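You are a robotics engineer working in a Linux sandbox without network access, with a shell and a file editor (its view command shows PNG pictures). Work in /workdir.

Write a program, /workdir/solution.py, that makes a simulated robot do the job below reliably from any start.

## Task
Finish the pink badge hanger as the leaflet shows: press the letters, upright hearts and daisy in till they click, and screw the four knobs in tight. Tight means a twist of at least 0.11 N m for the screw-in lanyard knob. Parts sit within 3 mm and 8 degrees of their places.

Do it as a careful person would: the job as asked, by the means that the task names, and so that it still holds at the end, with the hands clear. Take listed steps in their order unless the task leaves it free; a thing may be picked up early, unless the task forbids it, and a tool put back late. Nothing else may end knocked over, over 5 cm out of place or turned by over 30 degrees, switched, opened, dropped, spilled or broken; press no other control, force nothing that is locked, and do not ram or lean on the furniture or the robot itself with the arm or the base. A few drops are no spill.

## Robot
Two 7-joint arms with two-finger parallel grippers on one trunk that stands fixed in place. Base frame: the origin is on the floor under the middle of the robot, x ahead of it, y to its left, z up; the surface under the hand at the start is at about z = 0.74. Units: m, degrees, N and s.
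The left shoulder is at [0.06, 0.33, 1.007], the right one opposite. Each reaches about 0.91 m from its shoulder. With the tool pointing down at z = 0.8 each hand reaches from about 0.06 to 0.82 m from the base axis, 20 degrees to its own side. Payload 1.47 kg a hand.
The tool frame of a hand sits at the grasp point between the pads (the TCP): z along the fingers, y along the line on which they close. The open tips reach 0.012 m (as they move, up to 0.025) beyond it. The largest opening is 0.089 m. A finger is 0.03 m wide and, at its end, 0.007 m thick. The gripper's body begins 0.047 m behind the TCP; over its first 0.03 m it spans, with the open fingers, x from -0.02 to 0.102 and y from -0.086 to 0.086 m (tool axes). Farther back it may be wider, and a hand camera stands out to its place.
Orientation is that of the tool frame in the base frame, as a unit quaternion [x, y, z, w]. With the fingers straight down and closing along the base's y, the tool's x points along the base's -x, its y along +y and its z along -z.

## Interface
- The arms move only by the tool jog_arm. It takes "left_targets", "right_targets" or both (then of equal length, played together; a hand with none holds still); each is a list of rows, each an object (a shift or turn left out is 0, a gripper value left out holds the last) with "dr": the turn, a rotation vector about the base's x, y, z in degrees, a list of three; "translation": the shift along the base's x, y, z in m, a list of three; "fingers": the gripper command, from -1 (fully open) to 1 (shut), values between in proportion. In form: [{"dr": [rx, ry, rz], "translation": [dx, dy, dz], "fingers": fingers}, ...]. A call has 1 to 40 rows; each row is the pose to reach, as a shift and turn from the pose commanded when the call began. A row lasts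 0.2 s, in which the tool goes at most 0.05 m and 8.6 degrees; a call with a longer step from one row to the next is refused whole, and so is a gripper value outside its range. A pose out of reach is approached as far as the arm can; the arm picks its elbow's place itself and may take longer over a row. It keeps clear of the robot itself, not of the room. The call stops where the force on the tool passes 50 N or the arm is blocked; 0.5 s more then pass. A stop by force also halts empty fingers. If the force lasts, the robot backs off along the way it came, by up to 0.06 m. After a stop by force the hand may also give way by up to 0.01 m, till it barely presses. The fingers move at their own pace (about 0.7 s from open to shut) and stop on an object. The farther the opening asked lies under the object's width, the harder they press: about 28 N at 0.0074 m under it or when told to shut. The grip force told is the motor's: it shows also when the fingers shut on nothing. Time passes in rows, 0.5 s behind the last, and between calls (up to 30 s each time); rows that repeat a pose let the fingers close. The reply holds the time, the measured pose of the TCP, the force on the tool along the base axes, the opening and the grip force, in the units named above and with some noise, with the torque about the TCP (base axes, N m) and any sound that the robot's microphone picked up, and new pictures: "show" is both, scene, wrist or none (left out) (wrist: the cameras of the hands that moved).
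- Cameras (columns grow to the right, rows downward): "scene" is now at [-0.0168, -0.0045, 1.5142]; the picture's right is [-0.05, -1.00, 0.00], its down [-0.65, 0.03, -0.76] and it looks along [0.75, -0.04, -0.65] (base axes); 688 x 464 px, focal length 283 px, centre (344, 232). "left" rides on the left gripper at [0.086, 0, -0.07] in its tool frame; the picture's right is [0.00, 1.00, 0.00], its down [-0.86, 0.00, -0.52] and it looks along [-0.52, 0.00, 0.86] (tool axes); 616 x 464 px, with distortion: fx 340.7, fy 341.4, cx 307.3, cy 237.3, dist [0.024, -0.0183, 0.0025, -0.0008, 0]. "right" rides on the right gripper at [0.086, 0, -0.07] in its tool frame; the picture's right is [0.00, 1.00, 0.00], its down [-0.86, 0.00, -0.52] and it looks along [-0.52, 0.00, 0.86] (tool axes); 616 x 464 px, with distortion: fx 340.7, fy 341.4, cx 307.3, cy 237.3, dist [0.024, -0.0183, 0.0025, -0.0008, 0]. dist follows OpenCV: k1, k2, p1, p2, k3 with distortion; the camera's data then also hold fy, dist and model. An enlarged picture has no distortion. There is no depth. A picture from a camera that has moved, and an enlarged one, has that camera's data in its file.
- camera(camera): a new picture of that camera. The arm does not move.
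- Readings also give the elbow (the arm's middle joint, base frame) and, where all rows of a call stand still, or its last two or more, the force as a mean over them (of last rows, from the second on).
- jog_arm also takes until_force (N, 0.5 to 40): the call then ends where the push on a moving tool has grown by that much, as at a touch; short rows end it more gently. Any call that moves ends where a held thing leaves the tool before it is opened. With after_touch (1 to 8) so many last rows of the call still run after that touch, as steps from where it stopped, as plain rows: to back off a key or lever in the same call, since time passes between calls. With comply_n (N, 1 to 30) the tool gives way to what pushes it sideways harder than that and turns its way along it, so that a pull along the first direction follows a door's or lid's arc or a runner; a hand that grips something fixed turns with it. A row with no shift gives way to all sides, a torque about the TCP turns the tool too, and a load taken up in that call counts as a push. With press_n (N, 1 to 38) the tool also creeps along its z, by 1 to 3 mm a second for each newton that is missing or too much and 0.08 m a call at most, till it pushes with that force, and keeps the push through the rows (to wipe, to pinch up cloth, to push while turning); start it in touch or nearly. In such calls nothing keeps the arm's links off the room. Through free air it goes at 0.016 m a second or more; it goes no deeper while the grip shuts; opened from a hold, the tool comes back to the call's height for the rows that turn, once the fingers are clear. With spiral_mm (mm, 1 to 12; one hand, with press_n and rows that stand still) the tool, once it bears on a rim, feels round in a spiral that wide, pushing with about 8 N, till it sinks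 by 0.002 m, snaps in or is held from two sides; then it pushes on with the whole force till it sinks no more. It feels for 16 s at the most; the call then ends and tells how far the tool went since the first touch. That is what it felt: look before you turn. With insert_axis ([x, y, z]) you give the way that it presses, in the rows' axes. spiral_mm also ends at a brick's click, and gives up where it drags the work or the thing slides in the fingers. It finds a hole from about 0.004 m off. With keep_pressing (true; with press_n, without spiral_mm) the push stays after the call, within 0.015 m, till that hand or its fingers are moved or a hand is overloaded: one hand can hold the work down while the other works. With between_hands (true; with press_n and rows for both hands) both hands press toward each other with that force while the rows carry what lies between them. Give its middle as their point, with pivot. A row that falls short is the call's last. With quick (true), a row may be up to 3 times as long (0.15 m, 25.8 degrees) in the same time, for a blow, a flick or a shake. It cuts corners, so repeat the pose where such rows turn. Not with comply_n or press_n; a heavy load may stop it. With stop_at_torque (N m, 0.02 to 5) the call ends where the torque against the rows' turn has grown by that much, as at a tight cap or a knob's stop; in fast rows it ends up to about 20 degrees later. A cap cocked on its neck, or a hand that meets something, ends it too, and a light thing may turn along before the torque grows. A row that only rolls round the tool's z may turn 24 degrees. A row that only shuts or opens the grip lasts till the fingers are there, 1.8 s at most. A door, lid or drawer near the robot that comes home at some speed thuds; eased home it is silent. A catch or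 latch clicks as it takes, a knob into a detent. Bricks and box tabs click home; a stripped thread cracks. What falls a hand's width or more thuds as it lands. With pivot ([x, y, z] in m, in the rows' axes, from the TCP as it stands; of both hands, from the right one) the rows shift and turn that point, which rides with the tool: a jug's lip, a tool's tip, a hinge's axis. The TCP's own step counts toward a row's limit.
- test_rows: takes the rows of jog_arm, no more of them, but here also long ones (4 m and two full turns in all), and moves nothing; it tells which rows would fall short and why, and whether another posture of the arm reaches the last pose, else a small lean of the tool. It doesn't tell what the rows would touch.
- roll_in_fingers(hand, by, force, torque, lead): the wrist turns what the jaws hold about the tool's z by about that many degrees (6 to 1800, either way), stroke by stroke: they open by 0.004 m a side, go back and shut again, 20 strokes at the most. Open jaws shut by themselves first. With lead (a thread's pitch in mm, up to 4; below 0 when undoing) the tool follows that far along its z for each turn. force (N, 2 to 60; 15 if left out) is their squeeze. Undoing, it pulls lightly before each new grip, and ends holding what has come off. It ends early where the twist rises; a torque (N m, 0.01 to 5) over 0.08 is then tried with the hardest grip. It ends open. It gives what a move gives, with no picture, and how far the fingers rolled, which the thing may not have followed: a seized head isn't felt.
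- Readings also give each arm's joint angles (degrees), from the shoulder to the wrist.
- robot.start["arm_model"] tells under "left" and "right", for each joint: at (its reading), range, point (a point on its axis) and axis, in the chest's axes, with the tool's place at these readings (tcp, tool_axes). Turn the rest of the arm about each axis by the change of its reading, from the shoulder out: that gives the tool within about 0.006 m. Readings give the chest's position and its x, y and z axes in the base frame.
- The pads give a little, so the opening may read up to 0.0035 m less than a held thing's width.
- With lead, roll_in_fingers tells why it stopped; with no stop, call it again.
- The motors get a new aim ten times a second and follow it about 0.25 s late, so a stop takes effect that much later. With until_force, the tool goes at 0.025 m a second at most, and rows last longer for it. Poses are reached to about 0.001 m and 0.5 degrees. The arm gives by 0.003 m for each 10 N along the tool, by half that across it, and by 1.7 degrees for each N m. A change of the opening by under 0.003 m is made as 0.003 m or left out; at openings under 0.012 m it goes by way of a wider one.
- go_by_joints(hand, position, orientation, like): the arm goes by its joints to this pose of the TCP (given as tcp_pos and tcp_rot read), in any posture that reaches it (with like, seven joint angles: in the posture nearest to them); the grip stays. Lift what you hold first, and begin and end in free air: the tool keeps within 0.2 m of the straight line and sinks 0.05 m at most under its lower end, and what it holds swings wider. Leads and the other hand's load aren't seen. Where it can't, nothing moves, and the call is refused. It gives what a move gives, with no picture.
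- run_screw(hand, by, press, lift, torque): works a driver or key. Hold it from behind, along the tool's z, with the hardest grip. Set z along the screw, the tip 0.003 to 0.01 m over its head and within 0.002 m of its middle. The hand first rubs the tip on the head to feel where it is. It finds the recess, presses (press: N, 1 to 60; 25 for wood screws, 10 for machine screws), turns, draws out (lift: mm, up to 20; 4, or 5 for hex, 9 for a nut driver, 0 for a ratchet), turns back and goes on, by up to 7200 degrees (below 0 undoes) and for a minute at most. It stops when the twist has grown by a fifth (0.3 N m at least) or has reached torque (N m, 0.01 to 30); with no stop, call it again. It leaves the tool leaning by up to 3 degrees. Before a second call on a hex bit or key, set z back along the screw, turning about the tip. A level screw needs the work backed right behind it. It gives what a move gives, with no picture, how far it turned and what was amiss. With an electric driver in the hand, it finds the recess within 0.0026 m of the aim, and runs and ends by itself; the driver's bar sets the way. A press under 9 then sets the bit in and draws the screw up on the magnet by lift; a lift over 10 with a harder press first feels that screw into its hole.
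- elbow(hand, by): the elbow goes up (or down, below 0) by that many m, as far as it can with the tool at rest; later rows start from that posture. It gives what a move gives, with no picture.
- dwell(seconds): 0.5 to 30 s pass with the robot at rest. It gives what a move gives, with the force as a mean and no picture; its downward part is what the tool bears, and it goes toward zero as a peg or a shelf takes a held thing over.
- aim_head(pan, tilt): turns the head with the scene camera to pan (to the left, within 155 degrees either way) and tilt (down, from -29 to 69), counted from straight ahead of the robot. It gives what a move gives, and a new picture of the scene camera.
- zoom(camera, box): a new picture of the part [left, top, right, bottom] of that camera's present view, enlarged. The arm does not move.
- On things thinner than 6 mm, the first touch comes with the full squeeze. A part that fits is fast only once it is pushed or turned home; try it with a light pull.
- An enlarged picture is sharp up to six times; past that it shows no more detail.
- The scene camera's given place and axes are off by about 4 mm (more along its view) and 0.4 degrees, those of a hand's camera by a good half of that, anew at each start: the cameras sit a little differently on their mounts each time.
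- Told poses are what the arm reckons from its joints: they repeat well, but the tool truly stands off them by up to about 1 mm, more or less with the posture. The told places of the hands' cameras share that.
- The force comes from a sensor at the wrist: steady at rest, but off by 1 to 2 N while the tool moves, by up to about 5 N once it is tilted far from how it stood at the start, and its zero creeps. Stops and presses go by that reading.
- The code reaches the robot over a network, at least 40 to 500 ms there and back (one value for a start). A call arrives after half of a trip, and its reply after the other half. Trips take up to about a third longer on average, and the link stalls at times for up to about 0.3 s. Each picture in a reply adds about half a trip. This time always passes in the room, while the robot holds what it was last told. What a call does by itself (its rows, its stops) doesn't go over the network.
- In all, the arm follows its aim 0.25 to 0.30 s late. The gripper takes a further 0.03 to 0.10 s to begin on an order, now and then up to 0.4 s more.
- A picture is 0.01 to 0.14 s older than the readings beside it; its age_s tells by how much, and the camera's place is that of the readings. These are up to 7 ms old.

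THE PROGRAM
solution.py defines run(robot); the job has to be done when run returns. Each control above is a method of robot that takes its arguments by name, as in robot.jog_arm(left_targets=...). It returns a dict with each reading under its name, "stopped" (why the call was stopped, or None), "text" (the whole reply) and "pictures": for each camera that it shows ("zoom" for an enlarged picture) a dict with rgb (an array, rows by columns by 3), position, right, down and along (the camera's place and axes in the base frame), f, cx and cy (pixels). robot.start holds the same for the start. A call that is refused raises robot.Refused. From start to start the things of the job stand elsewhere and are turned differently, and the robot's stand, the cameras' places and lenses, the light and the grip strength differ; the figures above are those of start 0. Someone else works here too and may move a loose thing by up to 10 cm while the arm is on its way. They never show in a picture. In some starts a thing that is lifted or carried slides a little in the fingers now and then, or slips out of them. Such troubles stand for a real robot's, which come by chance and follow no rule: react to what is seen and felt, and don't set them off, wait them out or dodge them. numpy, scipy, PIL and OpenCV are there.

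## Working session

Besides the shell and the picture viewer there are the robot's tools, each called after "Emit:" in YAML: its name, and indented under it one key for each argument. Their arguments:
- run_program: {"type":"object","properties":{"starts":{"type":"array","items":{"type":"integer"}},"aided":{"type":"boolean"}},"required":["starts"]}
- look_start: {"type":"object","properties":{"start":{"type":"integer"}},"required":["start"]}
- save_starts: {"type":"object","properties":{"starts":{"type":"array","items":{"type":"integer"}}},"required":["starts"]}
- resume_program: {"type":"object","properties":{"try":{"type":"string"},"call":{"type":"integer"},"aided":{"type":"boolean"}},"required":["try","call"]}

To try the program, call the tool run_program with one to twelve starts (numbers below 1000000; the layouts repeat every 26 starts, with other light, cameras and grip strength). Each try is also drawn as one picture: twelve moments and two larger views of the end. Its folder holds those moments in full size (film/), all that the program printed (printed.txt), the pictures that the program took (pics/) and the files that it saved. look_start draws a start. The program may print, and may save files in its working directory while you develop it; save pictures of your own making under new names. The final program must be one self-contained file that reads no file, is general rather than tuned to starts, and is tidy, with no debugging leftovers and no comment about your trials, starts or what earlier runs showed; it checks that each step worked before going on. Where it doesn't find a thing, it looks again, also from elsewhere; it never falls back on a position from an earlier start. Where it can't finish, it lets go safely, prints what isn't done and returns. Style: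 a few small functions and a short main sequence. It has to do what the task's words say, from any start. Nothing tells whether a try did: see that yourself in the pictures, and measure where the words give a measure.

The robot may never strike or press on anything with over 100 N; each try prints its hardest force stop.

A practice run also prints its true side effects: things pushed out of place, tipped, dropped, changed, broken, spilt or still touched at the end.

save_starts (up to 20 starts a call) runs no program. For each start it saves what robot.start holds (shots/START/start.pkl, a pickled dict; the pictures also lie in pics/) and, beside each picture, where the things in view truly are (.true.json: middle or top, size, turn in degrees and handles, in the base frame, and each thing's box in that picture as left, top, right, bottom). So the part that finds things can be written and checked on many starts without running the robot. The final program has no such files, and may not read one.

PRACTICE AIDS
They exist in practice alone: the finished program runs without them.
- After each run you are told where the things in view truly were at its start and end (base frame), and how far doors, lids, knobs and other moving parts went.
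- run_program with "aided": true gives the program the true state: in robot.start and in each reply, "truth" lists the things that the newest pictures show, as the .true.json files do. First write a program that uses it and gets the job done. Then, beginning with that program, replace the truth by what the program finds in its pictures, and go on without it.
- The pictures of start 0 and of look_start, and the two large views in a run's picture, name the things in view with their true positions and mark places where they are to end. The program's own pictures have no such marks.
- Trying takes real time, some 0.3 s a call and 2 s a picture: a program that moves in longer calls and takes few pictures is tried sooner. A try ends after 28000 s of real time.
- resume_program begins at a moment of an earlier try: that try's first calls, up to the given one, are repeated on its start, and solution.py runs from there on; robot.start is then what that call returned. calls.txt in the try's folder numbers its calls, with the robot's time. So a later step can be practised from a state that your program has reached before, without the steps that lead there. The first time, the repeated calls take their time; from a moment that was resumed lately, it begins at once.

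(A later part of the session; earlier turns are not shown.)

```bash
cd /workdir && cat src/9b_hands.py src/9c_main.py; cat dev/devlog.py dev/ed.py dev/all.sh
```

```text
# ---------------------------------------------------------------- moving a part

def way_in(tool):
    """The most upward direction in which the pads slide clear of what is between them."""
    return unit(UP - tool[2, 1] * tool[:3, 1])


def over(tool, part, width):
    """The tool's pose drawn back till its fingertips are well clear of the part."""
    up = way_in(tool)
    tips = apply(tool, grid([-PAD_WIDTH / 2, PAD_WIDTH / 2], [0], [finger_tip(width)]))
    return shifted(tool, up * (np.max(outline(part) @ up) - np.min(tips @ up) + 22 * MM))


def look_down(rig, hand, part, in_hole=False):
    """The part as the hand's camera sees it now. A knob in its hole may not show on the pale plaque: it is felt later."""
    view = rig.view(hand, ball(middle(part), 0.04))
    seen = see_again(view, part)
    note("  see", part.shape.kind, hand, "share", seen.share, "moved", (middle(seen.part) - middle(part)) / MM, rotvec(seen.part.pose @ inv(part.pose)) / DEG, keep("down", view, parts=[seen.part]))  # dev
    if seen.share > 0.45:
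        return seen.part
    if in_hole and part.shape.kind == "knob":
        return part
    raise Lost(f"the {part.shape.kind} isn't where it was")


def reach_for(bench, part, hand, grip, width):
    """Brings the open fingers round the part. Gives the part as it was seen from close by."""
    rig = bench.rig
    bench.furnish()
    rig.open(hand, width + 2 * GAP)
    rig.travel(hand, over(part.pose @ grip, part, width))
    seen = bench.grounded(look_down(rig, hand, part))
    if differs(seen, part, 6 * MM, 10 * DEG):
        raise Lost(f"the {part.shape.kind} lies differently now")
    tool = seen.pose @ grip
    up = way_in(tool)
    bench.furnish(without=part)
    if rig.line(hand, over(tool, seen, width), until_force=5) or rig.line(hand, tool, 3 * MM, until_force=5):
        note("  touched", (rig.tool(hand) - tool)[:3, 3] / MM)  # dev
        if norm((rig.tool(hand) - tool)[:3, 3]) > 3 * MM:
            raise Trouble(f"the fingers met something at the {part.shape.kind}")
        rig.shift(hand, 1.5 * MM * up)
    return seen


def pick(bench, part, hand, grip, width):
    """Takes the part up, with no more than a light pull if it is on the plaque. Gives it in the tool's frame."""
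    rig = bench.rig
    seen = reach_for(bench, part, hand, grip, width)
    rig.open(hand, 0)
    held = Part(part.shape, inv(rig.tool(hand)) @ seen.pose)
    note("  shut", (rig.width(hand) - width) / MM, rig.state[hand + "_force"], "off", held.pose[:3, 3] / MM - inv(grip)[:3, 3] / MM)  # dev
    bench.forget(part)
    rig.load[hand] = outline(held)
    on_plaque = np.all(abs((inv(bench.board) @ seen.pose)[:2, 3]) < [0.07, 0.2])
    if rig.shift(hand, 0.035 * UP, 4 * MM, until_force=4 if on_plaque else 10):
        let_go(bench, hand, held)
        raise Lost(f"the {part.shape.kind} didn't come up")
    return held


def see_held(rig, hand, held):
    """Measures how the part sits in the fingers."""
    if rig.width(hand) < 5 * MM:
        raise Lost(f"the {held.shape.kind} isn't in the fingers")
    tool = rig.tool(hand)
    part = Part(held.shape, tool @ held.pose)

    def between_pads(other):
        across = apply(inv(tool), outline(other))[:, 1]
        rolled = abs(abs(other.pose[:3, 2] @ tool[:3, 1]) - abs(part.pose[:3, 2] @ tool[:3, 1]))
        return rolled < 0.5 and min(-across.min(), across.max()) > rig.width(hand) / 2 - 3 * MM

    view = rig.view(hand, ball(middle(part), 0.04))
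    seen = see_again(view, part, between_pads)
    note("  held", seen.share, "shift", (middle(seen.part) - middle(part)) @ tool[:3, :3] / MM, "turn", rotvec(seen.part.pose @ inv(part.pose)) @ tool[:3, :3] / DEG, keep("held", view, parts=[seen.part]))  # dev
    held = Part(held.shape, inv(tool) @ seen.part.pose)
    rig.load[hand] = outline(held)
    return held


def insert(bench, hand, held, place):
    """Lowers the pegs into their holes, feeling round if they land beside them. Tells whether they went in."""
    rig = bench.rig
    target = Part(held.shape, sight_holes(rig.view(hand), apply(bench.board, plaque_holes()), place.pose))
    home = aligned(target, rig.tool(hand) @ held.pose).pose @ inv(held.pose)
    enough = THREAD_START + MM if held.shape.kind == "knob" else 4.5 * MM

    def left():
        return rig.tool(hand)[2, 3] - home[2, 3]

    if not rig.line(hand, shifted(home, 12 * MM * UP), 5 * MM, until_force=5):
        rig.line(hand, shifted(home, -MM * UP), 0.8 * MM, until_force=3)
    note("  holes", (target.pose - place.pose)[:3, 3] / MM, "touch", (rig.tool(hand) - home)[:3, 3] / MM)  # dev
    if enough < left() < PEG_LENGTH - 2 * MM:
        rig.line(hand, shifted(home, -MM * UP), 0.5 * MM, until_force=7)
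        note("  pushed", (rig.tool(hand) - home)[:3, 3] / MM)  # dev
    if enough < left() < PEG_LENGTH + 2.5 * MM:
        rig.jog(hand, [{}] * 2, press_n=9, spiral_mm=3, insert_axis=[0, 0, -1])
        note("  spiral", (rig.tool(hand) - home)[:3, 3] / MM, rig.state["stopped"])  # dev
    return left() < enough


def let_go(bench, hand, held):
    """Opens the fingers and draws them back. Gives the part where it was left."""
    rig = bench.rig
    part, width = Part(held.shape, rig.tool(hand) @ held.pose), rig.width(hand) + 2 * GAP + MM
    rig.open(hand, width)
    rig.load[hand] = NOTHING
    rig.line(hand, over(rig.tool(hand), part, width), 8 * MM)
    return part


def set_down(bench, hand, held, stop):
    """Lays the part on the table, or lets it go just over it where the fingers can't get lower, and looks at it."""
    rig = bench.rig
    tool = stop.pose @ inv(held.pose)
    tool = shifted(tool, UP * max(1.2 * MM - rig.room.clearance(tool, rig.width(hand)), 0.5 * MM))
    rig.travel(hand, shifted(tool, 0.015 * UP))
    rig.line(hand, tool, 2 * MM, until_force=3)
    if not bench.inspect(held.shape.family, middle(let_go(bench, hand, held))):
        raise Lost(f"the {held.shape.kind} isn't where it was laid")


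def move(bench, part, place, detour=False, whim=0):
    """Takes a part into its holes, or else to where a better grip can be had. Plans anew if it slides in the fingers."""
    rig, goal, misses = bench.rig, Stop("place", place.pose), 0
    dump("plan%03d" % rig.state["clock"], bench, part=(part.shape.kind, part.pose), place=place.pose)  # dev
    hand, grip, width, stop = plan_move(bench.furnish(without=part), part, goal, detour, whim)
    note("MOVE", part.shape.kind, hand, "to", stop.role, "pick z", (part.pose @ grip)[:3, 2], "put z", (stop.pose @ grip)[:3, 2], "w", width / MM)  # dev
    held, planned = pick(bench, part, hand, grip, width), Part(part.shape, inv(grip))
    for _ in range(8):
        held = see_held(rig, hand, held)
        if misses == 2 or differs(held, planned, 4 * MM, 6 * DEG):
            planned, stop = held, plan_onward(rig.room, hand, held, rig.width(hand), goal, detour or misses >= 2)
        if stop.role == "table":
            return set_down(bench, hand, held, stop)
        hover = shifted(stop.pose, 22 * MM * UP)
        if differs(Part(held.shape, hover), Part(held.shape, rig.tool(hand) @ held.pose), 8 * MM, 8 * DEG):
            rig.travel(hand, hover @ inv(held.pose))
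        elif insert(bench, hand, held, stop):
            return bench.record(look_down(rig, hand, let_go(bench, hand, held), in_hole=True))
        else:
            misses += 1
            rig.shift(hand, 14 * MM * UP, 4 * MM)
    raise Trouble(f"the {part.shape.kind} wouldn't go in")


# ---------------------------------------------------------------- fastening a part

def is_seated(part, place, turn_allowed=np.pi):
    """Whether the part stands in the place's holes, turned by no more than is allowed."""
    T = inv(place.pose) @ aligned(part, place.pose).pose
    height, lean = (THREAD_START + 3 * MM, 15 * DEG) if part.shape.kind == "knob" else (5.5 * MM, 8 * DEG)
    note("  seat?", T[:3, 3] / MM, "lean", np.arccos(T[2, 2]) / DEG, "twist", twist(T) / DEG) if norm(T[:3, 3]) < 0.02 else None  # dev
    return norm(T[:2, 3]) < 7 * MM and T[2, 3] < height and T[2, 2] > np.cos(lean) and abs(twist(T)) < turn_allowed


def from_above(rig, place, part, yaws, height):
    """The handiest hand, and its pose straight over the part in its place, at one of these turns and that high."""
    foot = np.r_[part.pose[:2, 3], place.pose[2, 3]]
    tools = pose(place.pose[:3, :3] @ turn(2, yaws) @ turn(0, np.pi), foot + height * UP)
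    costs = {hand: (cost + 0.25 * norm(q - rig.joints(hand), axis=-1)).min(1) + 3 * (hand in rig.parked)
             for hand in SIDE for q, cost in [postures(hand, tools, rig.room)]}
    hand = min(costs, key=lambda hand: costs[hand].min())
    return hand, tools[costs[hand].argmin()]


def feel_top(rig, place, part):
    """Sets the fingertips on a part, over its pegs. Gives the hand, and how far the part stands over its home."""
    span = np.ptp(part.shape.pegs, axis=0)
    width = max(norm(span) - 7 * MM, 0)
    yaws = np.arctan2(span[1], span[0]) + np.array([0.5, -0.5]) * np.pi if span.any() else np.arange(8) * np.pi / 4
    hand, tool = from_above(rig, place, part, yaws, part.shape.points[:, 2].max() + finger_tip(width))
    rig.travel(hand, shifted(tool, 0.028 * UP))
    rig.open(hand, width)
    if not rig.line(hand, shifted(tool, -6 * MM * UP), 2 * MM, until_force=3):
        raise Lost(f"the {part.shape.kind} isn't in its place")
    note("  fingertips at", (rig.tool(hand) - tool)[:3, 3] / MM, hand)  # dev
    return hand, rig.tool(hand)[2, 3] - tool[2, 3]


def press_home(rig, place, part, clicks):
    """Presses on the part till that many clicks have been heard in all. Tells whether they have."""
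    hand, _ = feel_top(rig, place, part)
    for force in (24, 31, 37):
        rig.press(hand, force)
        note("  pressed", force, rig.state[hand + "_force"], rig.state.get("heard"))  # dev
        if rig.clicks() >= clicks:
            break
    rig.press(hand, 1)
    rig.shift(hand, 0.03 * UP, 8 * MM)
    return rig.clicks() >= clicks


def grip_knob(rig, place, knob):
    """Shuts the fingers on the knob's head from straight above. Gives the hand and the knob as it stands in it."""
    width = 2 * KNOB_PROFILE[5][0] * MM
    height = knob.pose[2, 3] - place.pose[2, 3] + 25 * MM + finger_tip(width)
    hand, tool = from_above(rig, place, knob, np.arange(8) * np.pi / 4, height)
    rig.open(hand, width + 4 * GAP)
    rig.travel(hand, over(tool, knob, width))
    seen = look_down(rig, hand, knob, in_hole=True)
    tool = shifted(tool, (seen.pose - knob.pose)[:3, 3])
    if (not is_seated(seen, place) or rig.line(hand, over(tool, seen, width), until_force=5)
            or rig.line(hand, tool, 3 * MM, until_force=5)):
        raise Trouble("the fingers don't get round the knob")
    rig.open(hand, 0)
    note("  knob gripped", rig.width(hand) / MM, rig.state[hand + "_force"])  # dev
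    if rig.width(hand) < width - 5 * MM:
        raise Lost("the knob isn't in its place")
    return hand, Part(knob.shape, inv(tool) @ seen.pose)


def screw_home(bench, place, knob):
    """Rolls the knob down till the twist says that it is tight, and feels whether it is down on the plaque."""
    rig = bench.rig
    hand, held = grip_knob(rig, place, knob)
    for _ in range(5):
        stopped = rig.call("roll_in_fingers", hand=hand, by=1080, lead=THREAD_PITCH / MM, torque=TIGHT)
        note("  rolled", rig.state.get("fingers rolled"), stopped, rig.state[hand + "_force"], rig.state.get("heard"))  # dev
        tight = "rose to the torque" in str(stopped) and rig.state["fingers rolled"] < 20
        if tight:
            break
    knob = Part(knob.shape, pose(place.pose[:3, :3], let_go(bench, hand, held).pose[:3, 3]))
    hand, height = feel_top(rig, place, knob)
    rig.shift(hand, 0.03 * UP, 8 * MM)
    if height > 3 * MM and tight:
        hand, held = grip_knob(rig, place, Part(knob.shape, shifted(place.pose, height * UP)))
        rig.call("roll_in_fingers", hand=hand, by=-1080, lead=-THREAD_PITCH / MM)
        let_go(bench, hand, held)
    if height > 3 * MM or not tight:
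        raise Trouble("the knob isn't down tight")


# ---------------------------------------------------------------- the job

def free_hands(bench):
    """Lays down what a hand still holds and lifts the hands clear. Gives the point under a hand that held something."""
    rig, point = bench.rig, None
    for hand in set(SIDE) - rig.parked:
        if len(rig.load[hand]):
            if rig.width(hand) > 5 * MM:
                spot = free_spot(rig.room)
                rig.shift(hand, max(0.015 - rig.headroom(hand, rig.tool(hand)), 0) * UP, until_force=5)
                rig.shift(hand, (spot - apply(rig.tool(hand), rig.load[hand]).mean(0)) * [1, 1, 0], until_force=5)
                rig.shift(hand, (spot - rig.tool(hand)[:3, 3]) * UP, 5 * MM, until_force=3)
            point = np.r_[apply(rig.tool(hand), rig.load[hand]).mean(0)[:2], bench.board[2, 3] - 0.01]
            rig.open(hand, rig.width(hand) + 2 * GAP)
            rig.load[hand] = NOTHING
        if rig.headroom(hand, rig.tool(hand)) < 0:
            rig.shift(hand, 0.04 * way_in(rig.tool(hand)), 8 * MM)
    return point


def recover(bench, part, trouble):
    """Frees the hands and finds out what has become of the part."""
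    with suppress(Trouble):
        point = free_hands(bench)
        if isinstance(trouble, Lost):
            bench.forget(part)
        bench.furnish()
        bench.inspect(part.shape.family, middle(part) if point is None else point)
    with suppress(Trouble):
        if bench.missing(part.shape.family):
            bench.survey()


def clear_away(bench, part):
    """Lays a part that is in the way aside."""
    move(bench, part, next(place for place in bench.places() if place.shape is part.shape), detour=True)


def install(bench, place):
    """Brings a part to the place and fastens it, looking again after each mishap. Tells whether that worked."""
    clicks, mishaps, hemmed_in, stuck = bench.rig.clicks() + 1, 0, False, False
    for tries in range(MOST_TRIES):
        part = bench.find(place)
        if part is None:
            break
        blockers = [other for other in bench.loose if other is not part
                    and min(gap(other, place), gap(other, part) if hemmed_in else 1) < (0.05 if hemmed_in else 0.015)]
        try:
            if blockers:
                part, hemmed_in = blockers[RANDOM.integers(len(blockers))], False
                clear_away(bench, part)
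            elif stuck or not is_seated(part, place, (3 + tries / 4) * DEG):
                stuck = False
                move(bench, part, place, whim=2 * mishaps)
            elif place.shape.kind == "knob":
                screw_home(bench, place, part)
                return True
            elif press_home(bench.rig, place, part, clicks):
                return True
            else:
                stuck = True
                raise Trouble("no click was heard")
        except Trouble as trouble:
            print(f"{place.shape.kind}: {trouble}; looking again")
            note("TROUBLE", trouble)  # dev
            mishaps, hemmed_in = mishaps + 1, isinstance(trouble, NoGrip)
            recover(bench, part, trouble)
    return False


def mend(bench):
    """Presses the parts anew, the latest first, as long as one has been heard to pop out. Tells whether none is out."""
    rig, pressed = bench.rig, [part for part in bench.fixed if part.shape.rings]

    def all_in():
        return rig.clicks() - rig.heard.count("pop") >= len(pressed)

    for part in reversed(pressed):
        if not all_in():
            press_home(rig, part, part, rig.clicks() + 1)
    return all_in()


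def run(robot):
    rig, undone = Rig(robot), [kind for kind, _, _ in PLACES]
    try:
        bench = Bench(rig)
        for place in bench.places():
            if install(bench, place):
                note("=== DONE", place.shape.kind)  # dev
                bench.record(place, fixed=True)
                undone.remove(place.shape.kind)
        if not mend(bench):
            undone.append("a part that has popped out")
        rig.park(*SIDE)
    except Trouble as trouble:
        print("Stopped:", trouble)
    print("Not done: " + ", ".join(undone) if undone else "All parts have clicked in and all knobs are tight.")
    note("END", undone, rig.heard, "cpu", __import__("time").process_time(), "rss", __import__("resource").getrusage(0).ru_maxrss // 1000)  # dev
import time,pickle,numpy as np
np.set_printoptions(precision=2,suppress=True,linewidth=200)
S={'n':0,'clock':0,'k':0}
def note(*a):
    with open('log.txt','a') as f: print('[%d %.0fs]'%(S['n'],S['clock']),*[('%.2f'%x if isinstance(x,(float,np.floating)) else x) for x in a],file=f)
def trace(rig,control,args):
    S['n']+=1; st=rig.state; S['clock']=st['clock']; h=args.get('hand') or ('left' if 'left_targets' in args else 'right')
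    with open('trace.txt','a') as f:
        print('#%d'%S['n'],control,h,{k:v for k,v in args.items() if 'targets' not in k and k not in('like','orientation','position','hand')},'t=%.1f'%st['clock'],'p',np.array(st[h+'_tcp_pos'])*1000,'F',st[h+'_force'],'M',st[h+'_ft_torque'],'w',st[h+'_gripper_width'],'stop',str(st['stopped'])[:150],file=f)
        for l in st['text'].split('\n'):
            if l.split(':')[0] not in st and l.strip() and 'joints allow' not in l and 'as much as was asked' not in l: print('     ',l[:600],file=f)
        for k in st:
            if k not in S.setdefault('keys',set(st)) and 'mean force' not in k and 'stopped in' not in k and 'joints allow' not in k: print('      KEY',k,st[k],file=f)
def keep(name,view,**extra):
    import cv2
    S['k']+=1; d={k:v for k,v in vars(view).items() if k not in('cache','rgb')}; d['jpg']=cv2.imencode('.jpg',view.rgb[:,:,::-1],[1,97])[1]
    for k,v in extra.items():
        if k=='parts': v=[(p[0].kind,p[1]) for p in v]
        d[k]=v
    pickle.dump(d,open('k%03d_%s.pkl'%(S['k'],name),'wb'))
    return 'k%03d'%S['k']
    
_trace=trace
def trace(rig,control,args):
    _trace(rig,control,args)
    if S['clock']>LIMIT: raise RuntimeError('dev time limit')
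LIMIT=3400
def dump(name,bench,**extra):
    rig=bench.rig
    d=dict(board=bench.board,loose=[(p.shape.kind,p.pose) for p in bench.loose],fixed=[(p.shape.kind,p.pose) for p in bench.fixed],mount=rig.mount,parked=rig.parked,q={h:rig.joints(h) for h in ('left','right')},**extra)
    pickle.dump(d,open('%s.pickle'%name,'wb'))
def sub(p,*pairs):
    p='/workdir/src/'+p; s=open(p).read()
    for a,b in pairs:
        assert s.count(a)==1,(p,a,s.count(a))
        s=s.replace(a,b)
    open(p,'w').write(s)
#!/bin/bash
cd /workdir/dev; (timeout 560 python fake.py 0 2 4 6 8 10 12 14 16 18 20 22 > /tmp/a.txt 2>&1 &) ; timeout 560 python fake.py 1 3 5 7 9 11 13 15 17 19 21 25 > /tmp/b.txt 2>&1; while pgrep -f "python fake.py" >/dev/null; do sleep 2; done; cat /tmp/a.txt /tmp/b.txt | sort -n
```

```bash
cd /workdir/dev && cat fake.py && cat why2.py replay.py mklay.py && ls
```

```text
"""kinematic stand-in for the robot: runs the real planning/travel code against a known layout"""
import sys,glob,pickle,time,collections,io,contextlib
import sol
from ds import *
LOG=[]
def lognote(*a): LOG.append(' '.join('%.2f'%x if isinstance(x,(float,np.floating)) else str(x) for x in a))
sol.note=lognote; sol.trace=lambda *a:None; sol.keep=lambda *a,**k:''; sol.dump=lambda *a,**k:None
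def track(hand,q,T):
    for _ in range(30):
        Ts=forward(hand,q+np.vstack([np.zeros(7),1e-5*np.eye(7)]))[0]
        e=np.r_[T[:3,3]-Ts[0,:3,3],0.3*rotvec(T[:3,:3]@Ts[0,:3,:3].T)]
        if norm(e)<1e-5: break
        J=np.c_[(Ts[1:,:3,3]-Ts[0,:3,3]),0.3*rotvec(Ts[1:,:3,:3]@Ts[0,:3,:3].T)].T/1e-5
        q=np.clip(q+J.T@np.linalg.solve(J@J.T+1e-5*np.eye(6),e),*LIMITS)
    return q,norm(e)
class FakeRig(Rig):
    def __init__(s,q):
        s.q=dict(q); s.w=dict.fromkeys(SIDE,FULL_OPENING); s.load=dict.fromkeys(SIDE,NOTHING); s.parked=set(); s.heard=''; s.state=collections.defaultdict(float); s.calls=0; s.grab=0.02; s.short=0
    def tool(s,h): return forward(h,s.q[h])[0]
    def joints(s,h): return s.q[h]
    def width(s,h): return s.w[h]
    def view(s,*a): return None
    def call(s,control,**a):
        s.calls+=1
        if control=='go_by_joints': s.q[a['hand']]=np.array(a['like'])*DEG
        elif control=='jog_arm':
            h='left' if 'left_targets' in a else 'right'; T=s.tool(h)
            for r in a[h+'_targets']:
                if 'fingers' in r: s.w[h]=FULL_OPENING*(1-r['fingers'])/2 if r['fingers']<1 else s.grab
                if 'dr' in r:
                    s.q[h],e=track(h,s.q[h],pose(Rotation.from_rotvec(np.array(r['dr'])*DEG).as_matrix()@T[:3,:3],T[:3,3]+r['translation']))
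                    if e>0.002: s.short+=1; lognote('SHORT',e,s.q[h]/DEG); return 'fell short'
        return None
def rests(shape):
    centre=shape.corner+np.argwhere(shape.solid).mean(0)*shape.CELL; hull=ConvexHull(shape.points-centre); corners=hull.points[hull.vertices]
    nudges=np.vstack([turn(2,np.arange(16)*np.pi/8)@turn(1,l*DEG)@UP for l in (3,6,10)]); ups=[]
    for *d,level in hull.equations[np.argsort(-hull.equations[:,3])]:
        u=-np.array(d)
        if (corners@facing(u)@-nudges.T).max(0).min()>-level*(1 if shape.rings else 0.99) and all(np.max(shape.twins[:,:3,:3]@u@v)<0.97 for v in ups): ups.append(u)
    return ups
rests=lru_cache(None)(rests)
def drop_on(room,part):
    return Part(part.shape,shifted(part.pose,-room.above(outline(part)).min()*UP))
def settle(part,room):
    up=part.pose[2,:3]; ups=[t[:3,:3]@u for u in rests(part.shape) for t in part.shape.twins]
    if up[2]>0.6 and part.shape.rings: ups=[u for u in ups if u[2]>0.6]
    u=max(ups,key=lambda u:u@up); w=part.pose[:3,:3]@u; ax=np.cross(w,UP); R=Rotation.from_rotvec(unit(ax)*np.arccos(np.clip(w[2],-1,1))).as_matrix()@part.pose[:3,:3]
    return drop_on(room,Part(part.shape,pose(R,middle(part)-R@part.shape.centre)))
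class FakeBench(Bench):
    def __init__(s,rig,board,parts): s.rig,s.board,s.loose,s.fixed=rig,board,list(parts),[]; s.loose=[s.grounded(p) for p in parts]; s.furnish(); s.left=None
    def survey(s): s.rig.park(*SIDE)
    def sweep(s,p): pass
    def inspect(s,family,point):
        h=s.rig.look_at(SIDE,point,CLOSE_UP); a=RANDOM.uniform(0,6.3); s.rig.look_at([h],point,CLOSE_UP,np.array([.7*np.cos(a),.7*np.sin(a),-1]))
        if s.left is not None: p=settle(s.left,s.rig.room); s.left=None; s.record(p); return p
        return True
_let_go,_pick=sol.let_go,sol.pick
def let_go(bench,hand,held):
    p=_let_go(bench,hand,held); bench.left=p if p.pose[0,3]<0.47 else None; return p
def pick(bench,part,hand,grip,width): bench.rig.grab=width; lognote('PICK',part.shape.kind,middle(part),int(tilt(part.pose))); return _pick(bench,part,hand,grip,width)
def insert(bench,hand,held,place): bench.rig.shift(hand,-0.022*UP); return True
def feel(rig,place,part):
    rig.grab=0
    try: return _feel(rig,place,part)
    except Lost: return next(iter(set(SIDE)-rig.parked)),0
_feel=sol.feel_top
def press_home(rig,place,part,clicks): feel(rig,place,part); return True
def screw_home(bench,place,knob): bench.rig.grab=0.025; h,held=sol.grip_knob(bench.rig,place,knob); _let_go(bench,h,held); feel(bench.rig,place,knob)
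sol.let_go,sol.pick,sol.insert,sol.press_home,sol.screw_home=let_go,pick,insert,press_home,screw_home
sol.look_down=lambda rig,hand,part,in_hole=False:part
sol.see_held=lambda rig,hand,held:held
def parked_q(room):
    q={}
    for h in SIDE:
        Q,c=postures(h,pose(turn(2,SIDE[h]*np.pi/2)@turn(0,np.pi),[0.33,0.43 if h=='left' else room.wall+0.25,1.0]),room,1,0); q[h]=Q[c.argmin()]
    return q
def play(board,parts,look=True):
    LOG.clear(); rig=FakeRig(parked_q(Room(board,parts))); bench=FakeBench(rig,board,parts); failed=[]
    for p in sorted(parts,key=lambda p:-p.pose[1,3]) if look else []:
        try: bench.inspect(p.shape.family,middle(p))
        except Trouble as e: lognote('TROUBLE look',e,middle(p))
    with contextlib.redirect_stdout(io.StringIO()):
        for place in bench.places():
            if not any(p.shape is place.shape for p in bench.loose): continue
            if install(bench,place): bench.record(place,fixed=True)
            else: failed.append(place.shape.kind)
    return failed,rig
def layouts():
    return pickle.load(open('/workdir/dev/layouts.pickle','rb'))
if __name__=='__main__':
    sol.MOST_TRIES=6; L=layouts()
    for s in (map(int,sys.argv[1:]) if sys.argv[1:] else sorted(L)):
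        t=time.time(); board,parts=L[s]; failed,rig=play(board,[Part(shape_of(k),T) for k,T in parts])
        print(s,'parts',len(parts),'failed',failed,'moves',sum(l.startswith('MOVE') for l in LOG),'calls',rig.calls,'short',rig.short,'%.0fs'%(time.time()-t),dict(collections.Counter(l[8:70] for l in LOG if l.startswith('TROUBLE'))),flush=True)
        open('/tmp/fake%d.log'%s,'w').write('\n'.join(LOG))
from fake import *
def scene(s,keep):
    board,P=layouts()[s]; parts=[Part(shape_of(k),T) for k,T in P]
    order=[k for k,_,_ in PLACES]; fixed=[Part(shape_of(kind), board @ pose(p=np.array([x, y, 0]) * MM)) for kind, x, y in PLACES[:order.index(keep)]]
    return board,[p for p in parts if order.index(p.shape.kind)>=order.index(keep)],fixed
def explain(board,part,others):
    room=Room(board,others); g=grips_of(part.shape); out=[]
    for tw in part.shape.twins:
        T=part.pose@tw; cost,spare=pose_costs(room,g,T,0.02)
        for i in range(len(spare)):
            if np.isfinite(spare[i]).any():
                j=spare[i].argmax(); out.append((spare[i,j],g.cost[i,j],g.width[i,j],cost[:,i,j],T@g.pose[i,j]))
    out.sort(key=lambda o:-o[0])
    for w in (0,1):
      for sp,c,wd,pc,T in [o for o in out if np.isfinite(o[3]).any() and (o[2]>0.04)==w][:4]:
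        pts=gripper_points(T,wd); k=room.above(pts).argmin()
        print('   spare %.1f cost %.1f w %.0f'%(sp*1000,c,wd*1000),pc,'z',T[:3,2].round(2),'x',T[:3,0].round(2),'limit',(GRIPPER[k,:3]*1000).round(),(pts[k]*1000).round())
if __name__=='__main__':
    s,kind=int(sys.argv[1]),sys.argv[2]; board,parts,fixed=scene(s,kind)
    for p in parts:
        if p.shape.kind==kind:
            room=Room(board,[q for q in parts if q is not p]+fixed)
            if np.isfinite(Access(room,p.shape,grips_of(p.shape),Stop('source',p.pose)).take).any(): continue
            print(s,kind,(middle(p)*1000).round(),'c',board[1,3].round(3),'axis',p.pose[:3,2].round(2)); explain(board,p,[q for q in parts if q is not p]+fixed)
from fake import *
def load(run,name):
    d=pickle.load(open(f'/workdir/runs/{run}/{name}.pickle','rb')); rig=FakeRig(d['q']); rig.parked=set(d['parked'])
    B=FakeBench(rig,d['board'],[]); B.loose=[Part(shape_of(k),T) for k,T in d['loose']]; B.fixed=[Part(shape_of(k),T) for k,T in d['fixed']]; B.furnish()
    part=min(B.loose,key=lambda p:norm(p.pose-d['part'][1])); return rig,B,part,Part(part.shape,d['place'])
"""collects the parts' poses of all 26 layouts from surveys and dataset fits"""
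from pl0 import *
from lay import truth
import os
L=pickle.load(open('layouts.pickle','rb')) if os.path.exists('layouts.pickle') else {}
def add(s,board,parts):
    c,T=truth(s%26); b,have=L.get(s%26,(board,[])); have=list(have)
    for p in parts:
        near=[t for t in T if norm(bbox_centre(*p)-t['centre'])<0.005 and kind_of(t['name'])==p.shape.kind]
        if (near or (len(T)<13 and 0.74<middle(p)[2]<0.775 and len(have)<13)) and all(norm(middle(p)-middle(Part(shape_of(k),M)))>0.012 for k,M in have): have.append((p.shape.kind,p.pose))
    L[s%26]=(b,have)
for d in sorted(glob.glob('/workdir/runs/01[3-9]_start*')+glob.glob('/workdir/runs/02*_start*')):
    s=int(d.split('start')[1])
    if not os.path.exists(d+'/log.txt'): continue
    try: add(s,*layout(d.split('/')[-1]))
    except Exception as e: print(d,e)
pickle.dump(L,open('layouts.pickle','wb')); print({s:len(L[s][1]) for s in sorted(L)},'missing',[s for s in range(26) if s not in L])
__pycache__
all.sh
ba0.py
ba1.py
bot0.py
cal007.pickle
cal2.py
cmp.py
devlog.py
ds.py
e1.txt
ed.py
ev1.py
ev1_1.txt
ev1_2.txt
ev2.py
ev3.py
fake.py
fit1.pickle
fit2.pickle
fix_005_start0.npy
fix_005_start7.npy
kin.py
kv.py
lay.py
layouts.pickle
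mklay.py
mklay2.py
mos.py
outl.py
outl0.pickle
pl0.py
replay.py
sc.py
show.py
slips.py
sol.py
src_bak1
src_bak2
t.py
vis.py
why.py
why2.py
why3.py
```

```bash
cd /workdir && for s in 36 40; do echo == $s; grep -n -B6 "didn't come up" runs/015_start$s/log.txt | cut -c1-220; done
```

```text
== 36
55-[148 316s]   pressed 24 [-0.6, 0.4, 23.3] snap
56-[150 320s] === DONE B
57-[150 320s]   best stop place 9.09 [ 0.58 -0.15  0.77] 1.00
58-[150 320s] MOVE A right to place pick z [ 0.02 -0.31 -0.95] put z [-0.17  0.3  -0.94] w 56.11
59-[157 336s]   see A right share 0.73 moved [ 0.18  0.65 -0.02] [-0.06  0.56 -0.3 ] k047
60-[160 342s]   shut 0.09 [0.5, -0.8, -0.8] off [-0.12  0.04 -0.4 ]
61:[163 347s] TROUBLE the A didn't come up
--
253-[683 1446s]   found heart merit 43.80 rival 39.83 share 0.82 [338.54  -1.28 746.06] tilt 91.91 k149
254-[685 1449s]   found heart merit 44.92 rival 20.62 share 0.71 [338.5   -1.36 749.89] tilt 90.04 k150
255-[685 1449s]   best stop table 15.71 [ 0.35 -0.    0.75] 0.71
256-[685 1449s] MOVE heart left to table pick z [-0.   -0.02 -1.  ] put z [-0.71 -0.   -0.71] w 26.02
257-[690 1464s]   see heart left share 0.81 moved [ 0.24 -0.03 -0.05] [0.53 0.15 0.19] k151
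258-[693 1471s]   shut -0.52 [0.2, 0.4, -0.5] off [-0.29 -0.38  0.45]
259:[696 1477s] TROUBLE the heart didn't come up
== 40
136-[315 782s]   pressed 24 [-0.8, -0.9, 23.4] snap
137-[317 785s] === DONE S
138-[317 785s]   best stop table 23.32 [ 0.35 -0.    0.75] 0.71
139-[317 785s] MOVE heart left to table pick z [-0.18 -0.37 -0.91] put z [-0.65 -0.38 -0.65] w 28.55
140-[324 808s]   see heart left share 0.67 moved [-0.   -0.46 -0.72] [ 0.33  0.13 -0.18] k080
141-[327 815s]   shut -0.95 [0.1, -0.9, 1.1] off [0.78 0.05 0.23]
142:[330 820s] TROUBLE the heart didn't come up
```

```bash
cd /workdir && grep -A3 -E "^#(160|161) " runs/015_start36/trace.txt | cut -c1-330; echo; grep -A2 -E "^#(693|694) " runs/015_start36/trace.txt | cut -c1-330; echo; grep -A2 -E "^#(327|328) " runs/015_start40/trace.txt | cut -c1-330; echo; grep -h "until_force': 10" runs/015_*/trace.txt | grep -v "stop None" | cut -c1-300;  grep -h "until_force': 10" runs/015_*/trace.txt | wc -l
```

```text
#160 jog_arm right {} t=342.5 p [ 750.1 -555.4  786.2] F [0.5, -0.8, -0.8] M [0.08, 0.05, -0.03] w 0.0562 stop None
#161 jog_arm right {'until_force': 10} t=344.1 p [ 749.9 -555.4  804.1] F [0.3, -0.4, -0.7] M [0.01, 0.03, -0.02] w 0.0 stop stopped in row 5 (right hand): the held thing left the tool; the commanded pose is now the measured one
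#162 jog_arm right {} t=345.3 p [ 749.9 -555.3  804.4] F [0.2, -0.3, -0.6] M [0.01, 0.02, -0.02] w 0.008 stop None
#163 jog_arm right {} t=347.1 p [ 752.6 -554.6  839.3] F [0.3, -0.6, -1.0] M [0.04, 0.05, -0.03] w 0.008 stop None
#164 jog_arm right {} t=349.1 p [ 756.6 -553.   880. ] F [0.8, -0.7, -0.3] M [0.09, 0.1, -0.04] w 0.008 stop None

#693 jog_arm left {} t=1470.9 p [333.8   2.9 771.4] F [0.2, 0.4, -0.5] M [-0.05, 0.05, -0.02] w 0.0255 stop None
#694 jog_arm left {'until_force': 10} t=1473.6 p [333.4   2.7 806.1] F [0.0, 0.4, -0.7] M [-0.06, 0.01, -0.01] w 0.0 stop stopped in row 9 (left hand): the held thing left the tool; the commanded pose is now the measured one
#695 jog_arm left {} t=1474.8 p [333.5   2.8 806.1] F [0.0, 0.2, -0.7] M [-0.04, 0.01, -0.01] w 0.008 stop None
#696 jog_arm left {} t=1476.8 p [333.8   3.6 848.4] F [0.5, 0.1, -0.7] M [-0.01, 0.07, -0.01] w 0.008 stop None

#327 jog_arm left {} t=815.1 p [617.6 352.9 773.4] F [0.1, -0.9, 1.1] M [-0.02, 0.01, -0.06] w 0.0276 stop None
#328 jog_arm left {'until_force': 10} t=816.6 p [619.2 354.8 781.5] F [-1.5, -2.3, 5.8] M [-0.15, 0.12, -0.1] w 0.0159 stop stopped in row 3 (left hand): the force on the tool changed by as much as was asked; the commanded pose now lies on the row's line, as far along as th
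#329 jog_arm left {} t=818.4 p [619.1 355.  781.4] F [0.5, -0.2, -0.6] M [-0.02, 0.07, -0.07] w 0.0228 stop None
#330 jog_arm left {} t=820.4 p [626.3 369.2 811.9] F [-0.1, -0.3, -0.6] M [0.0, -0.03, -0.04] w 0.0228 stop None

#161 jog_arm right {'until_force': 10} t=344.1 p [ 749.9 -555.4  804.1] F [0.3, -0.4, -0.7] M [0.01, 0.03, -0.02] w 0.0 stop stopped in row 5 (right hand): the held thing left the tool; the commanded pose is now the measured one
#694 jog_arm left {'until_force': 10} t=1473.6 p [333.4   2.7 806.1] F [0.0, 0.4, -0.7] M [-0.06, 0.01, -0.01] w 0.0 stop stopped in row 9 (left hand): the held thing left the tool; the commanded pose is now the measured one
#328 jog_arm left {'until_force': 10} t=816.6 p [619.2 354.8 781.5] F [-1.5, -2.3, 5.8] M [-0.15, 0.12, -0.1] w 0.0159 stop stopped in row 3 (left hand): the force on the tool changed by as much as was asked; the commanded pose now lies on the row's line, as far along as th
261
```

```bash
cd /workdir && grep -h -E "TROUBLE" runs/015_*/log.txt | sed 's/^\[[^]]*\] //' | sort | uniq -c | sort -rn; for s in 27 36 50 56; do echo == $s; grep -E "MOVE heart|found heart" runs/015_start$s/log.txt | cut -c1-150 | sed -n 5,30p; done
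```

```text
     15 TROUBLE no grip will do for the heart
     14 TROUBLE no grip will do for the knob
      8 TROUBLE no grip will do for the A
      3 TROUBLE the right arm was stopped: stopped (right hand): the held thing left the tool; the commanded pose is now the measured one
      3 TROUBLE the right arm has no free way
      2 TROUBLE the knob isn't where it was
      2 TROUBLE the heart didn't come up
      1 TROUBLE the right arm was stopped: stopped in row 4 (right hand): the held thing left the tool; the commanded pose is now the measured one
      1 TROUBLE the right arm was stopped: stopped in row 3 (right hand): the held thing left the tool; the commanded pose is now the measured one
      1 TROUBLE the right arm was stopped: stopped in row 17 (right hand): the arm was blocked (forearm on something outside); the commanded pose is now the measured one
      1 TROUBLE the left arm was stopped: stopped in row 14 (left hand): the held thing left the tool; the commanded pose is now the measured one
      1 TROUBLE the left arm has no free way
      1 TROUBLE the knob lies differently now
      1 TROUBLE the knob isn't in its place
      1 TROUBLE the heart lies differently now
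      1 TROUBLE the fingers don't get round the knob
      1 TROUBLE the A didn't come up
== 27
[75 128s]   found heart merit 45.55 rival 45.33 share 0.78 [ 740.52 -125.21  756.13] tilt 89.95 k025
[290 549s] MOVE heart left to table pick z [ 0.37  0.79 -0.49] put z [-0.5  -0.04 -0.87] w 26.02
[316 605s]   found heart merit 58.89 rival 33.79 share 0.87 [349.7  -45.56 747.71] tilt 89.20 k077
[319 613s]   found heart merit 24.32 rival 13.65 share 0.62 [350.06 -44.41 749.62] tilt 89.54 k078
[319 613s] MOVE heart right to table pick z [-0.01 -0.04 -1.  ] put z [-0.71 -0.   -0.71] w 26.02
[348 670s]   found heart merit 35.30 rival 32.58 share 0.83 [334.84 -44.01 738.64] tilt 92.00 k082
[351 674s]   found heart merit 31.06 rival 14.34 share 0.65 [335.25 -44.54 749.07] tilt 90.39 k083
[351 674s] MOVE heart right to table pick z [-0.    0.12 -0.99] put z [ 0.   -0.71 -0.71] w 26.02
[374 729s]   found heart merit 34.79 rival 31.92 share 0.90 [ 318.11 -129.01  744.34] tilt 91.02 k087
[377 737s]   found heart merit 32.91 rival 13.17 share 0.65 [ 321.75 -128.63  748.81] tilt 92.07 k088
[377 737s] MOVE heart right to table pick z [ 0.   -0.02 -1.  ] put z [-0.71 -0.   -0.71] w 26.02
[400 785s]   found heart merit 37.65 rival 28.26 share 0.85 [310.65  -4.6  739.32] tilt 92.03 k092
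[403 789s]   found heart merit 33.44 rival 18.20 share 0.66 [311.07  -5.29 749.32] tilt 90.48 k093
[403 789s] MOVE heart left to table pick z [ 0.01 -0.02 -1.  ] put z [-0.71 -0.   -0.71] w 26.02
[428 842s]   found heart merit 44.15 rival 42.78 share 0.84 [309.61  -1.26 746.97] tilt 91.19 k097
[430 845s]   found heart merit 50.67 rival 21.64 share 0.75 [309.72  -1.19 749.51] tilt 89.83 k098
[430 845s] MOVE heart left to table pick z [-0.   -0.02 -1.  ] put z [-0.71 -0.   -0.71] w 26.02
[453 889s]   found heart merit 32.99 rival 32.55 share 0.89 [310.14   1.79 745.97] tilt 90.53 k102
[455 892s]   found heart merit 48.23 rival 18.97 share 0.75 [310.22  -1.35 749.54] tilt 89.85 k103
[455 892s] MOVE heart left to table pick z [-0.   -0.03 -1.  ] put z [-0.71 -0.   -0.71] w 26.02
[478 935s]   found heart merit 45.15 rival 40.09 share 0.82 [309.36  -0.86 746.84] tilt 91.04 k107
[480 938s]   found heart merit 47.39 rival 18.34 share 0.74 [309.45  -0.64 749.98] tilt 89.80 k108
[480 938s] MOVE heart left to table pick z [-0.   -0.03 -1.  ] put z [-0.71 -0.   -0.71] w 26.02
[503 981s]   found heart merit 41.69 rival 33.34 share 0.85 [309.33  -2.73 745.93] tilt 89.21 k112
[505 984s]   found heart merit 46.92 rival 23.50 share 0.75 [309.73  -3.15 749.57] tilt 89.91 k113
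[505 984s] MOVE heart left to table pick z [-0.   -0.03 -1.  ] put z [-0.71 -0.   -0.71] w 26.02
== 36
[305 654s] MOVE heart left to table pick z [-0.05 -0.01 -1.  ] put z [-0.71 -0.   -0.71] w 26.02
[331 714s]   found heart merit 39.24 rival 31.44 share 0.83 [337.55   0.13 745.54] tilt 89.36 k079
[333 718s]   found heart merit 46.09 rival 21.29 share 0.72 [337.86  -0.56 749.25] tilt 89.97 k080
[333 718s] MOVE heart left to table pick z [-0.   -0.02 -1.  ] put z [-0.71 -0.   -0.71] w 26.02
[356 767s]   found heart merit 42.27 rival 37.27 share 0.81 [339.79  -2.53 746.72] tilt 91.65 k084
[358 771s]   found heart merit 48.86 rival 29.44 share 0.72 [339.79  -2.63 749.54] tilt 90.07 k085
[358 771s] MOVE heart left to table pick z [ 0.   -0.02 -1.  ] put z [-0.71 -0.   -0.71] w 26.02
[381 820s]   found heart merit 42.50 rival 40.76 share 0.79 [340.83  -0.67 746.88] tilt 89.62 k089
[383 824s]   found heart merit 31.64 rival 18.06 share 0.65 [341.04  -1.55 749.54] tilt 89.94 k090
[383 824s] MOVE heart left to table pick z [-0.   -0.02 -1.  ] put z [-0.71 -0.   -0.71] w 26.02
[406 873s]   found heart merit 30.20 rival 29.01 share 0.88 [339.85   1.87 746.17] tilt 88.86 k094
[408 876s]   found heart merit 45.66 rival 26.87 share 0.72 [340.29  -2.06 749.17] tilt 90.08 k095
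[408 876s] MOVE heart left to table pick z [ 0.   -0.02 -1.  ] put z [-0.71 -0.   -0.71] w 26.02
[431 925s]   found heart merit 39.52 rival 29.15 share 0.78 [339.8   -1.67 747.53] tilt 89.44 k099
[434 930s]   found heart merit 31.69 rival 16.98 share 0.61 [340.01  -2.6  749.67] tilt 89.95 k100
[434 930s] MOVE heart left to table pick z [-0.   -0.02 -1.  ] put z [-0.71 -0.   -0.71] w 26.02
[457 979s]   found heart merit 43.67 rival 43.60 share 0.76 [338.94  -3.56 748.24] tilt 89.64 k104
[460 983s]   found heart merit 38.96 rival 29.38 share 0.68 [339.09  -4.23 749.88] tilt 89.99 k105
[460 983s] MOVE heart left to table pick z [ 0.   -0.03 -1.  ] put z [-0.71 -0.   -0.71] w 26.02
[483 1032s]   found heart merit 46.29 rival 33.44 share 0.83 [338.81  -3.55 746.11] tilt 91.97 k109
[485 1036s]   found heart merit 50.13 rival 29.45 share 0.72 [338.71  -3.54 749.27] tilt 89.98 k110
[485 1036s] MOVE heart left to table pick z [-0.   -0.01 -1.  ] put z [-0.71 -0.   -0.71] w 26.02
[508 1084s]   found heart merit 41.90 rival 36.88 share 0.80 [339.85  -3.36 746.39] tilt 91.72 k114
[510 1087s]   found heart merit 51.37 rival 29.49 share 0.73 [339.84  -3.45 749.2 ] tilt 90.05 k115
[510 1087s] MOVE heart left to table pick z [ 0.   -0.02 -1.  ] put z [-0.71 -0.   -0.71] w 26.02
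[533 1135s]   found heart merit 43.01 rival 40.51 share 0.81 [340.05  -2.06 746.54] tilt 91.72 k119
== 50
[281 542s] MOVE heart left to table pick z [ 0.14  0.1  -0.99] put z [-0.82 -0.   -0.57] w 26.02
[307 596s]   found heart merit 47.14 rival 45.13 share 0.75 [341.73  -1.95 747.68] tilt 89.74 k075
[310 600s]   found heart merit 44.36 rival 16.67 share 0.66 [341.51  -2.08 749.52] tilt 90.22 k076
[310 600s] MOVE heart left to table pick z [ 0.   -0.04 -1.  ] put z [-0.71 -0.   -0.71] w 26.02
[333 645s]   found heart merit 38.94 rival 37.07 share 0.80 [339.84  -2.13 746.19] tilt 89.27 k080
[336 649s]   found heart merit 45.64 rival 20.32 share 0.77 [340.33  -2.9  748.37] tilt 90.90 k081
[336 649s] MOVE heart left to table pick z [ 0.02 -0.01 -1.  ] put z [-0.71 -0.   -0.71] w 26.02
[359 695s]   found heart merit 48.07 rival 36.95 share 0.81 [340.32  -3.52 745.98] tilt 91.46 k085
[361 698s]   found heart merit 41.38 rival 19.75 share 0.70 [340.37  -3.25 749.96] tilt 90.09 k086
[361 698s] MOVE heart left to table pick z [ 0.   -0.03 -1.  ] put z [-0.71 -0.   -0.71] w 26.02
[384 743s]   found heart merit 42.24 rival 38.84 share 0.81 [338.49  -2.82 746.01] tilt 89.16 k090
[386 746s]   found heart merit 39.07 rival 13.68 share 0.63 [338.25  -3.09 750.4 ] tilt 90.31 k091
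[386 746s] MOVE heart left to table pick z [ 0.   -0.03 -1.  ] put z [-0.71 -0.   -0.71] w 26.02
[409 792s]   found heart merit 42.83 rival 34.78 share 0.75 [340.75  -1.46 745.4 ] tilt 92.42 k095
[411 795s]   found heart merit 39.59 rival 14.99 share 0.72 [340.93  -1.5  749.24] tilt 91.47 k096
[411 795s] MOVE heart left to table pick z [ 0.03 -0.02 -1.  ] put z [-0.71 -0.   -0.71] w 26.02
[434 840s]   found heart merit 51.60 rival 42.58 share 0.84 [341.51  -3.48 745.46] tilt 91.79 k100
[436 843s]   found heart merit 42.23 rival 22.67 share 0.70 [341.54  -3.56 749.87] tilt 90.16 k101
[436 843s] MOVE heart left to table pick z [ 0.   -0.02 -1.  ] put z [-0.71 -0.   -0.71] w 26.02
[459 887s]   found heart merit 42.10 rival 36.66 share 0.85 [340.18  -1.5  745.36] tilt 89.83 k105
[461 890s]   found heart merit 43.98 rival 14.00 share 0.62 [340.18  -1.95 750.14] tilt 90.28 k106
[461 890s] MOVE heart left to table pick z [ 0.   -0.03 -1.  ] put z [-0.71 -0.   -0.71] w 26.02
[484 934s]   found heart merit 47.71 rival 33.97 share 0.92 [347.47  -0.73 750.81] tilt 52.15 k110
[487 938s]   found heart merit 49.18 rival 32.46 share 0.88 [347.57  -0.69 751.36] tilt 50.91 k111
[487 938s] MOVE heart left to place pick z [ 0.35 -0.05 -0.93] put z [-0.35  0.35 -0.87] w 26.02
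[514 998s] MOVE heart right to place pick z [ 0.19  0.51 -0.84] put z [ 0.12  0.12 -0.98] w 26.02
== 56
[286 584s] MOVE heart left to table pick z [ 0.18 -0.3  -0.94] put z [-0.34  0.   -0.94] w 29.60
[311 638s]   found heart merit 61.87 rival 32.26 share 0.88 [349.11  -0.55 753.07] tilt 88.08 k075
[314 643s]   found heart merit 54.61 rival 28.21 share 0.70 [349.43  -0.67 753.65] tilt 89.66 k076
[314 643s] MOVE heart left to table pick z [ 0.17  0.02 -0.99] put z [-0.67  0.   -0.75] w 29.60
[337 690s]   found heart merit 47.42 rival 35.63 share 0.94 [350.44   0.1  752.13] tilt 38.96 k080
[340 695s]   found heart merit 43.22 rival 30.03 share 0.90 [350.42   0.1  753.41] tilt 40.01 k081
[340 695s] MOVE heart left to place pick z [ 0.54  0.12 -0.83] put z [ 0.12 -0.12 -0.98] w 26.02
[366 749s] MOVE heart right to table pick z [ 0.78 -0.1  -0.62] put z [-0.03 -0.64 -0.77] w 26.02
[395 814s]   found heart merit 48.23 rival 42.05 share 0.95 [347.6    2.05 740.78] tilt 90.19 k090
[398 823s]   found heart merit 31.52 rival 16.33 share 0.64 [347.28   2.52 749.67] tilt 90.56 k091
[398 823s] MOVE heart right to table pick z [-0.02  0.01 -1.  ] put z [-0.71 -0.   -0.71] w 26.02
[421 874s]   found heart merit 48.13 rival 44.44 share 0.86 [339.52   3.87 744.13] tilt 90.85 k095
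[424 878s]   found heart merit 34.81 rival 23.89 share 0.65 [339.92   4.15 749.2 ] tilt 90.46 k096
[424 878s] MOVE heart right to table pick z [ 0.01  0.02 -1.  ] put z [-0.71 -0.   -0.71] w 26.02
[447 923s]   found heart merit 49.09 rival 38.42 share 0.89 [347.95   0.8  748.08] tilt 50.82 k100
[450 927s]   found heart merit 42.20 rival 28.34 share 0.75 [348.14   0.68 751.23] tilt 50.70 k101
[450 927s] MOVE heart right to place pick z [ 0.18  0.03 -0.98] put z [-0.45 -0.45 -0.77] w 26.02
```

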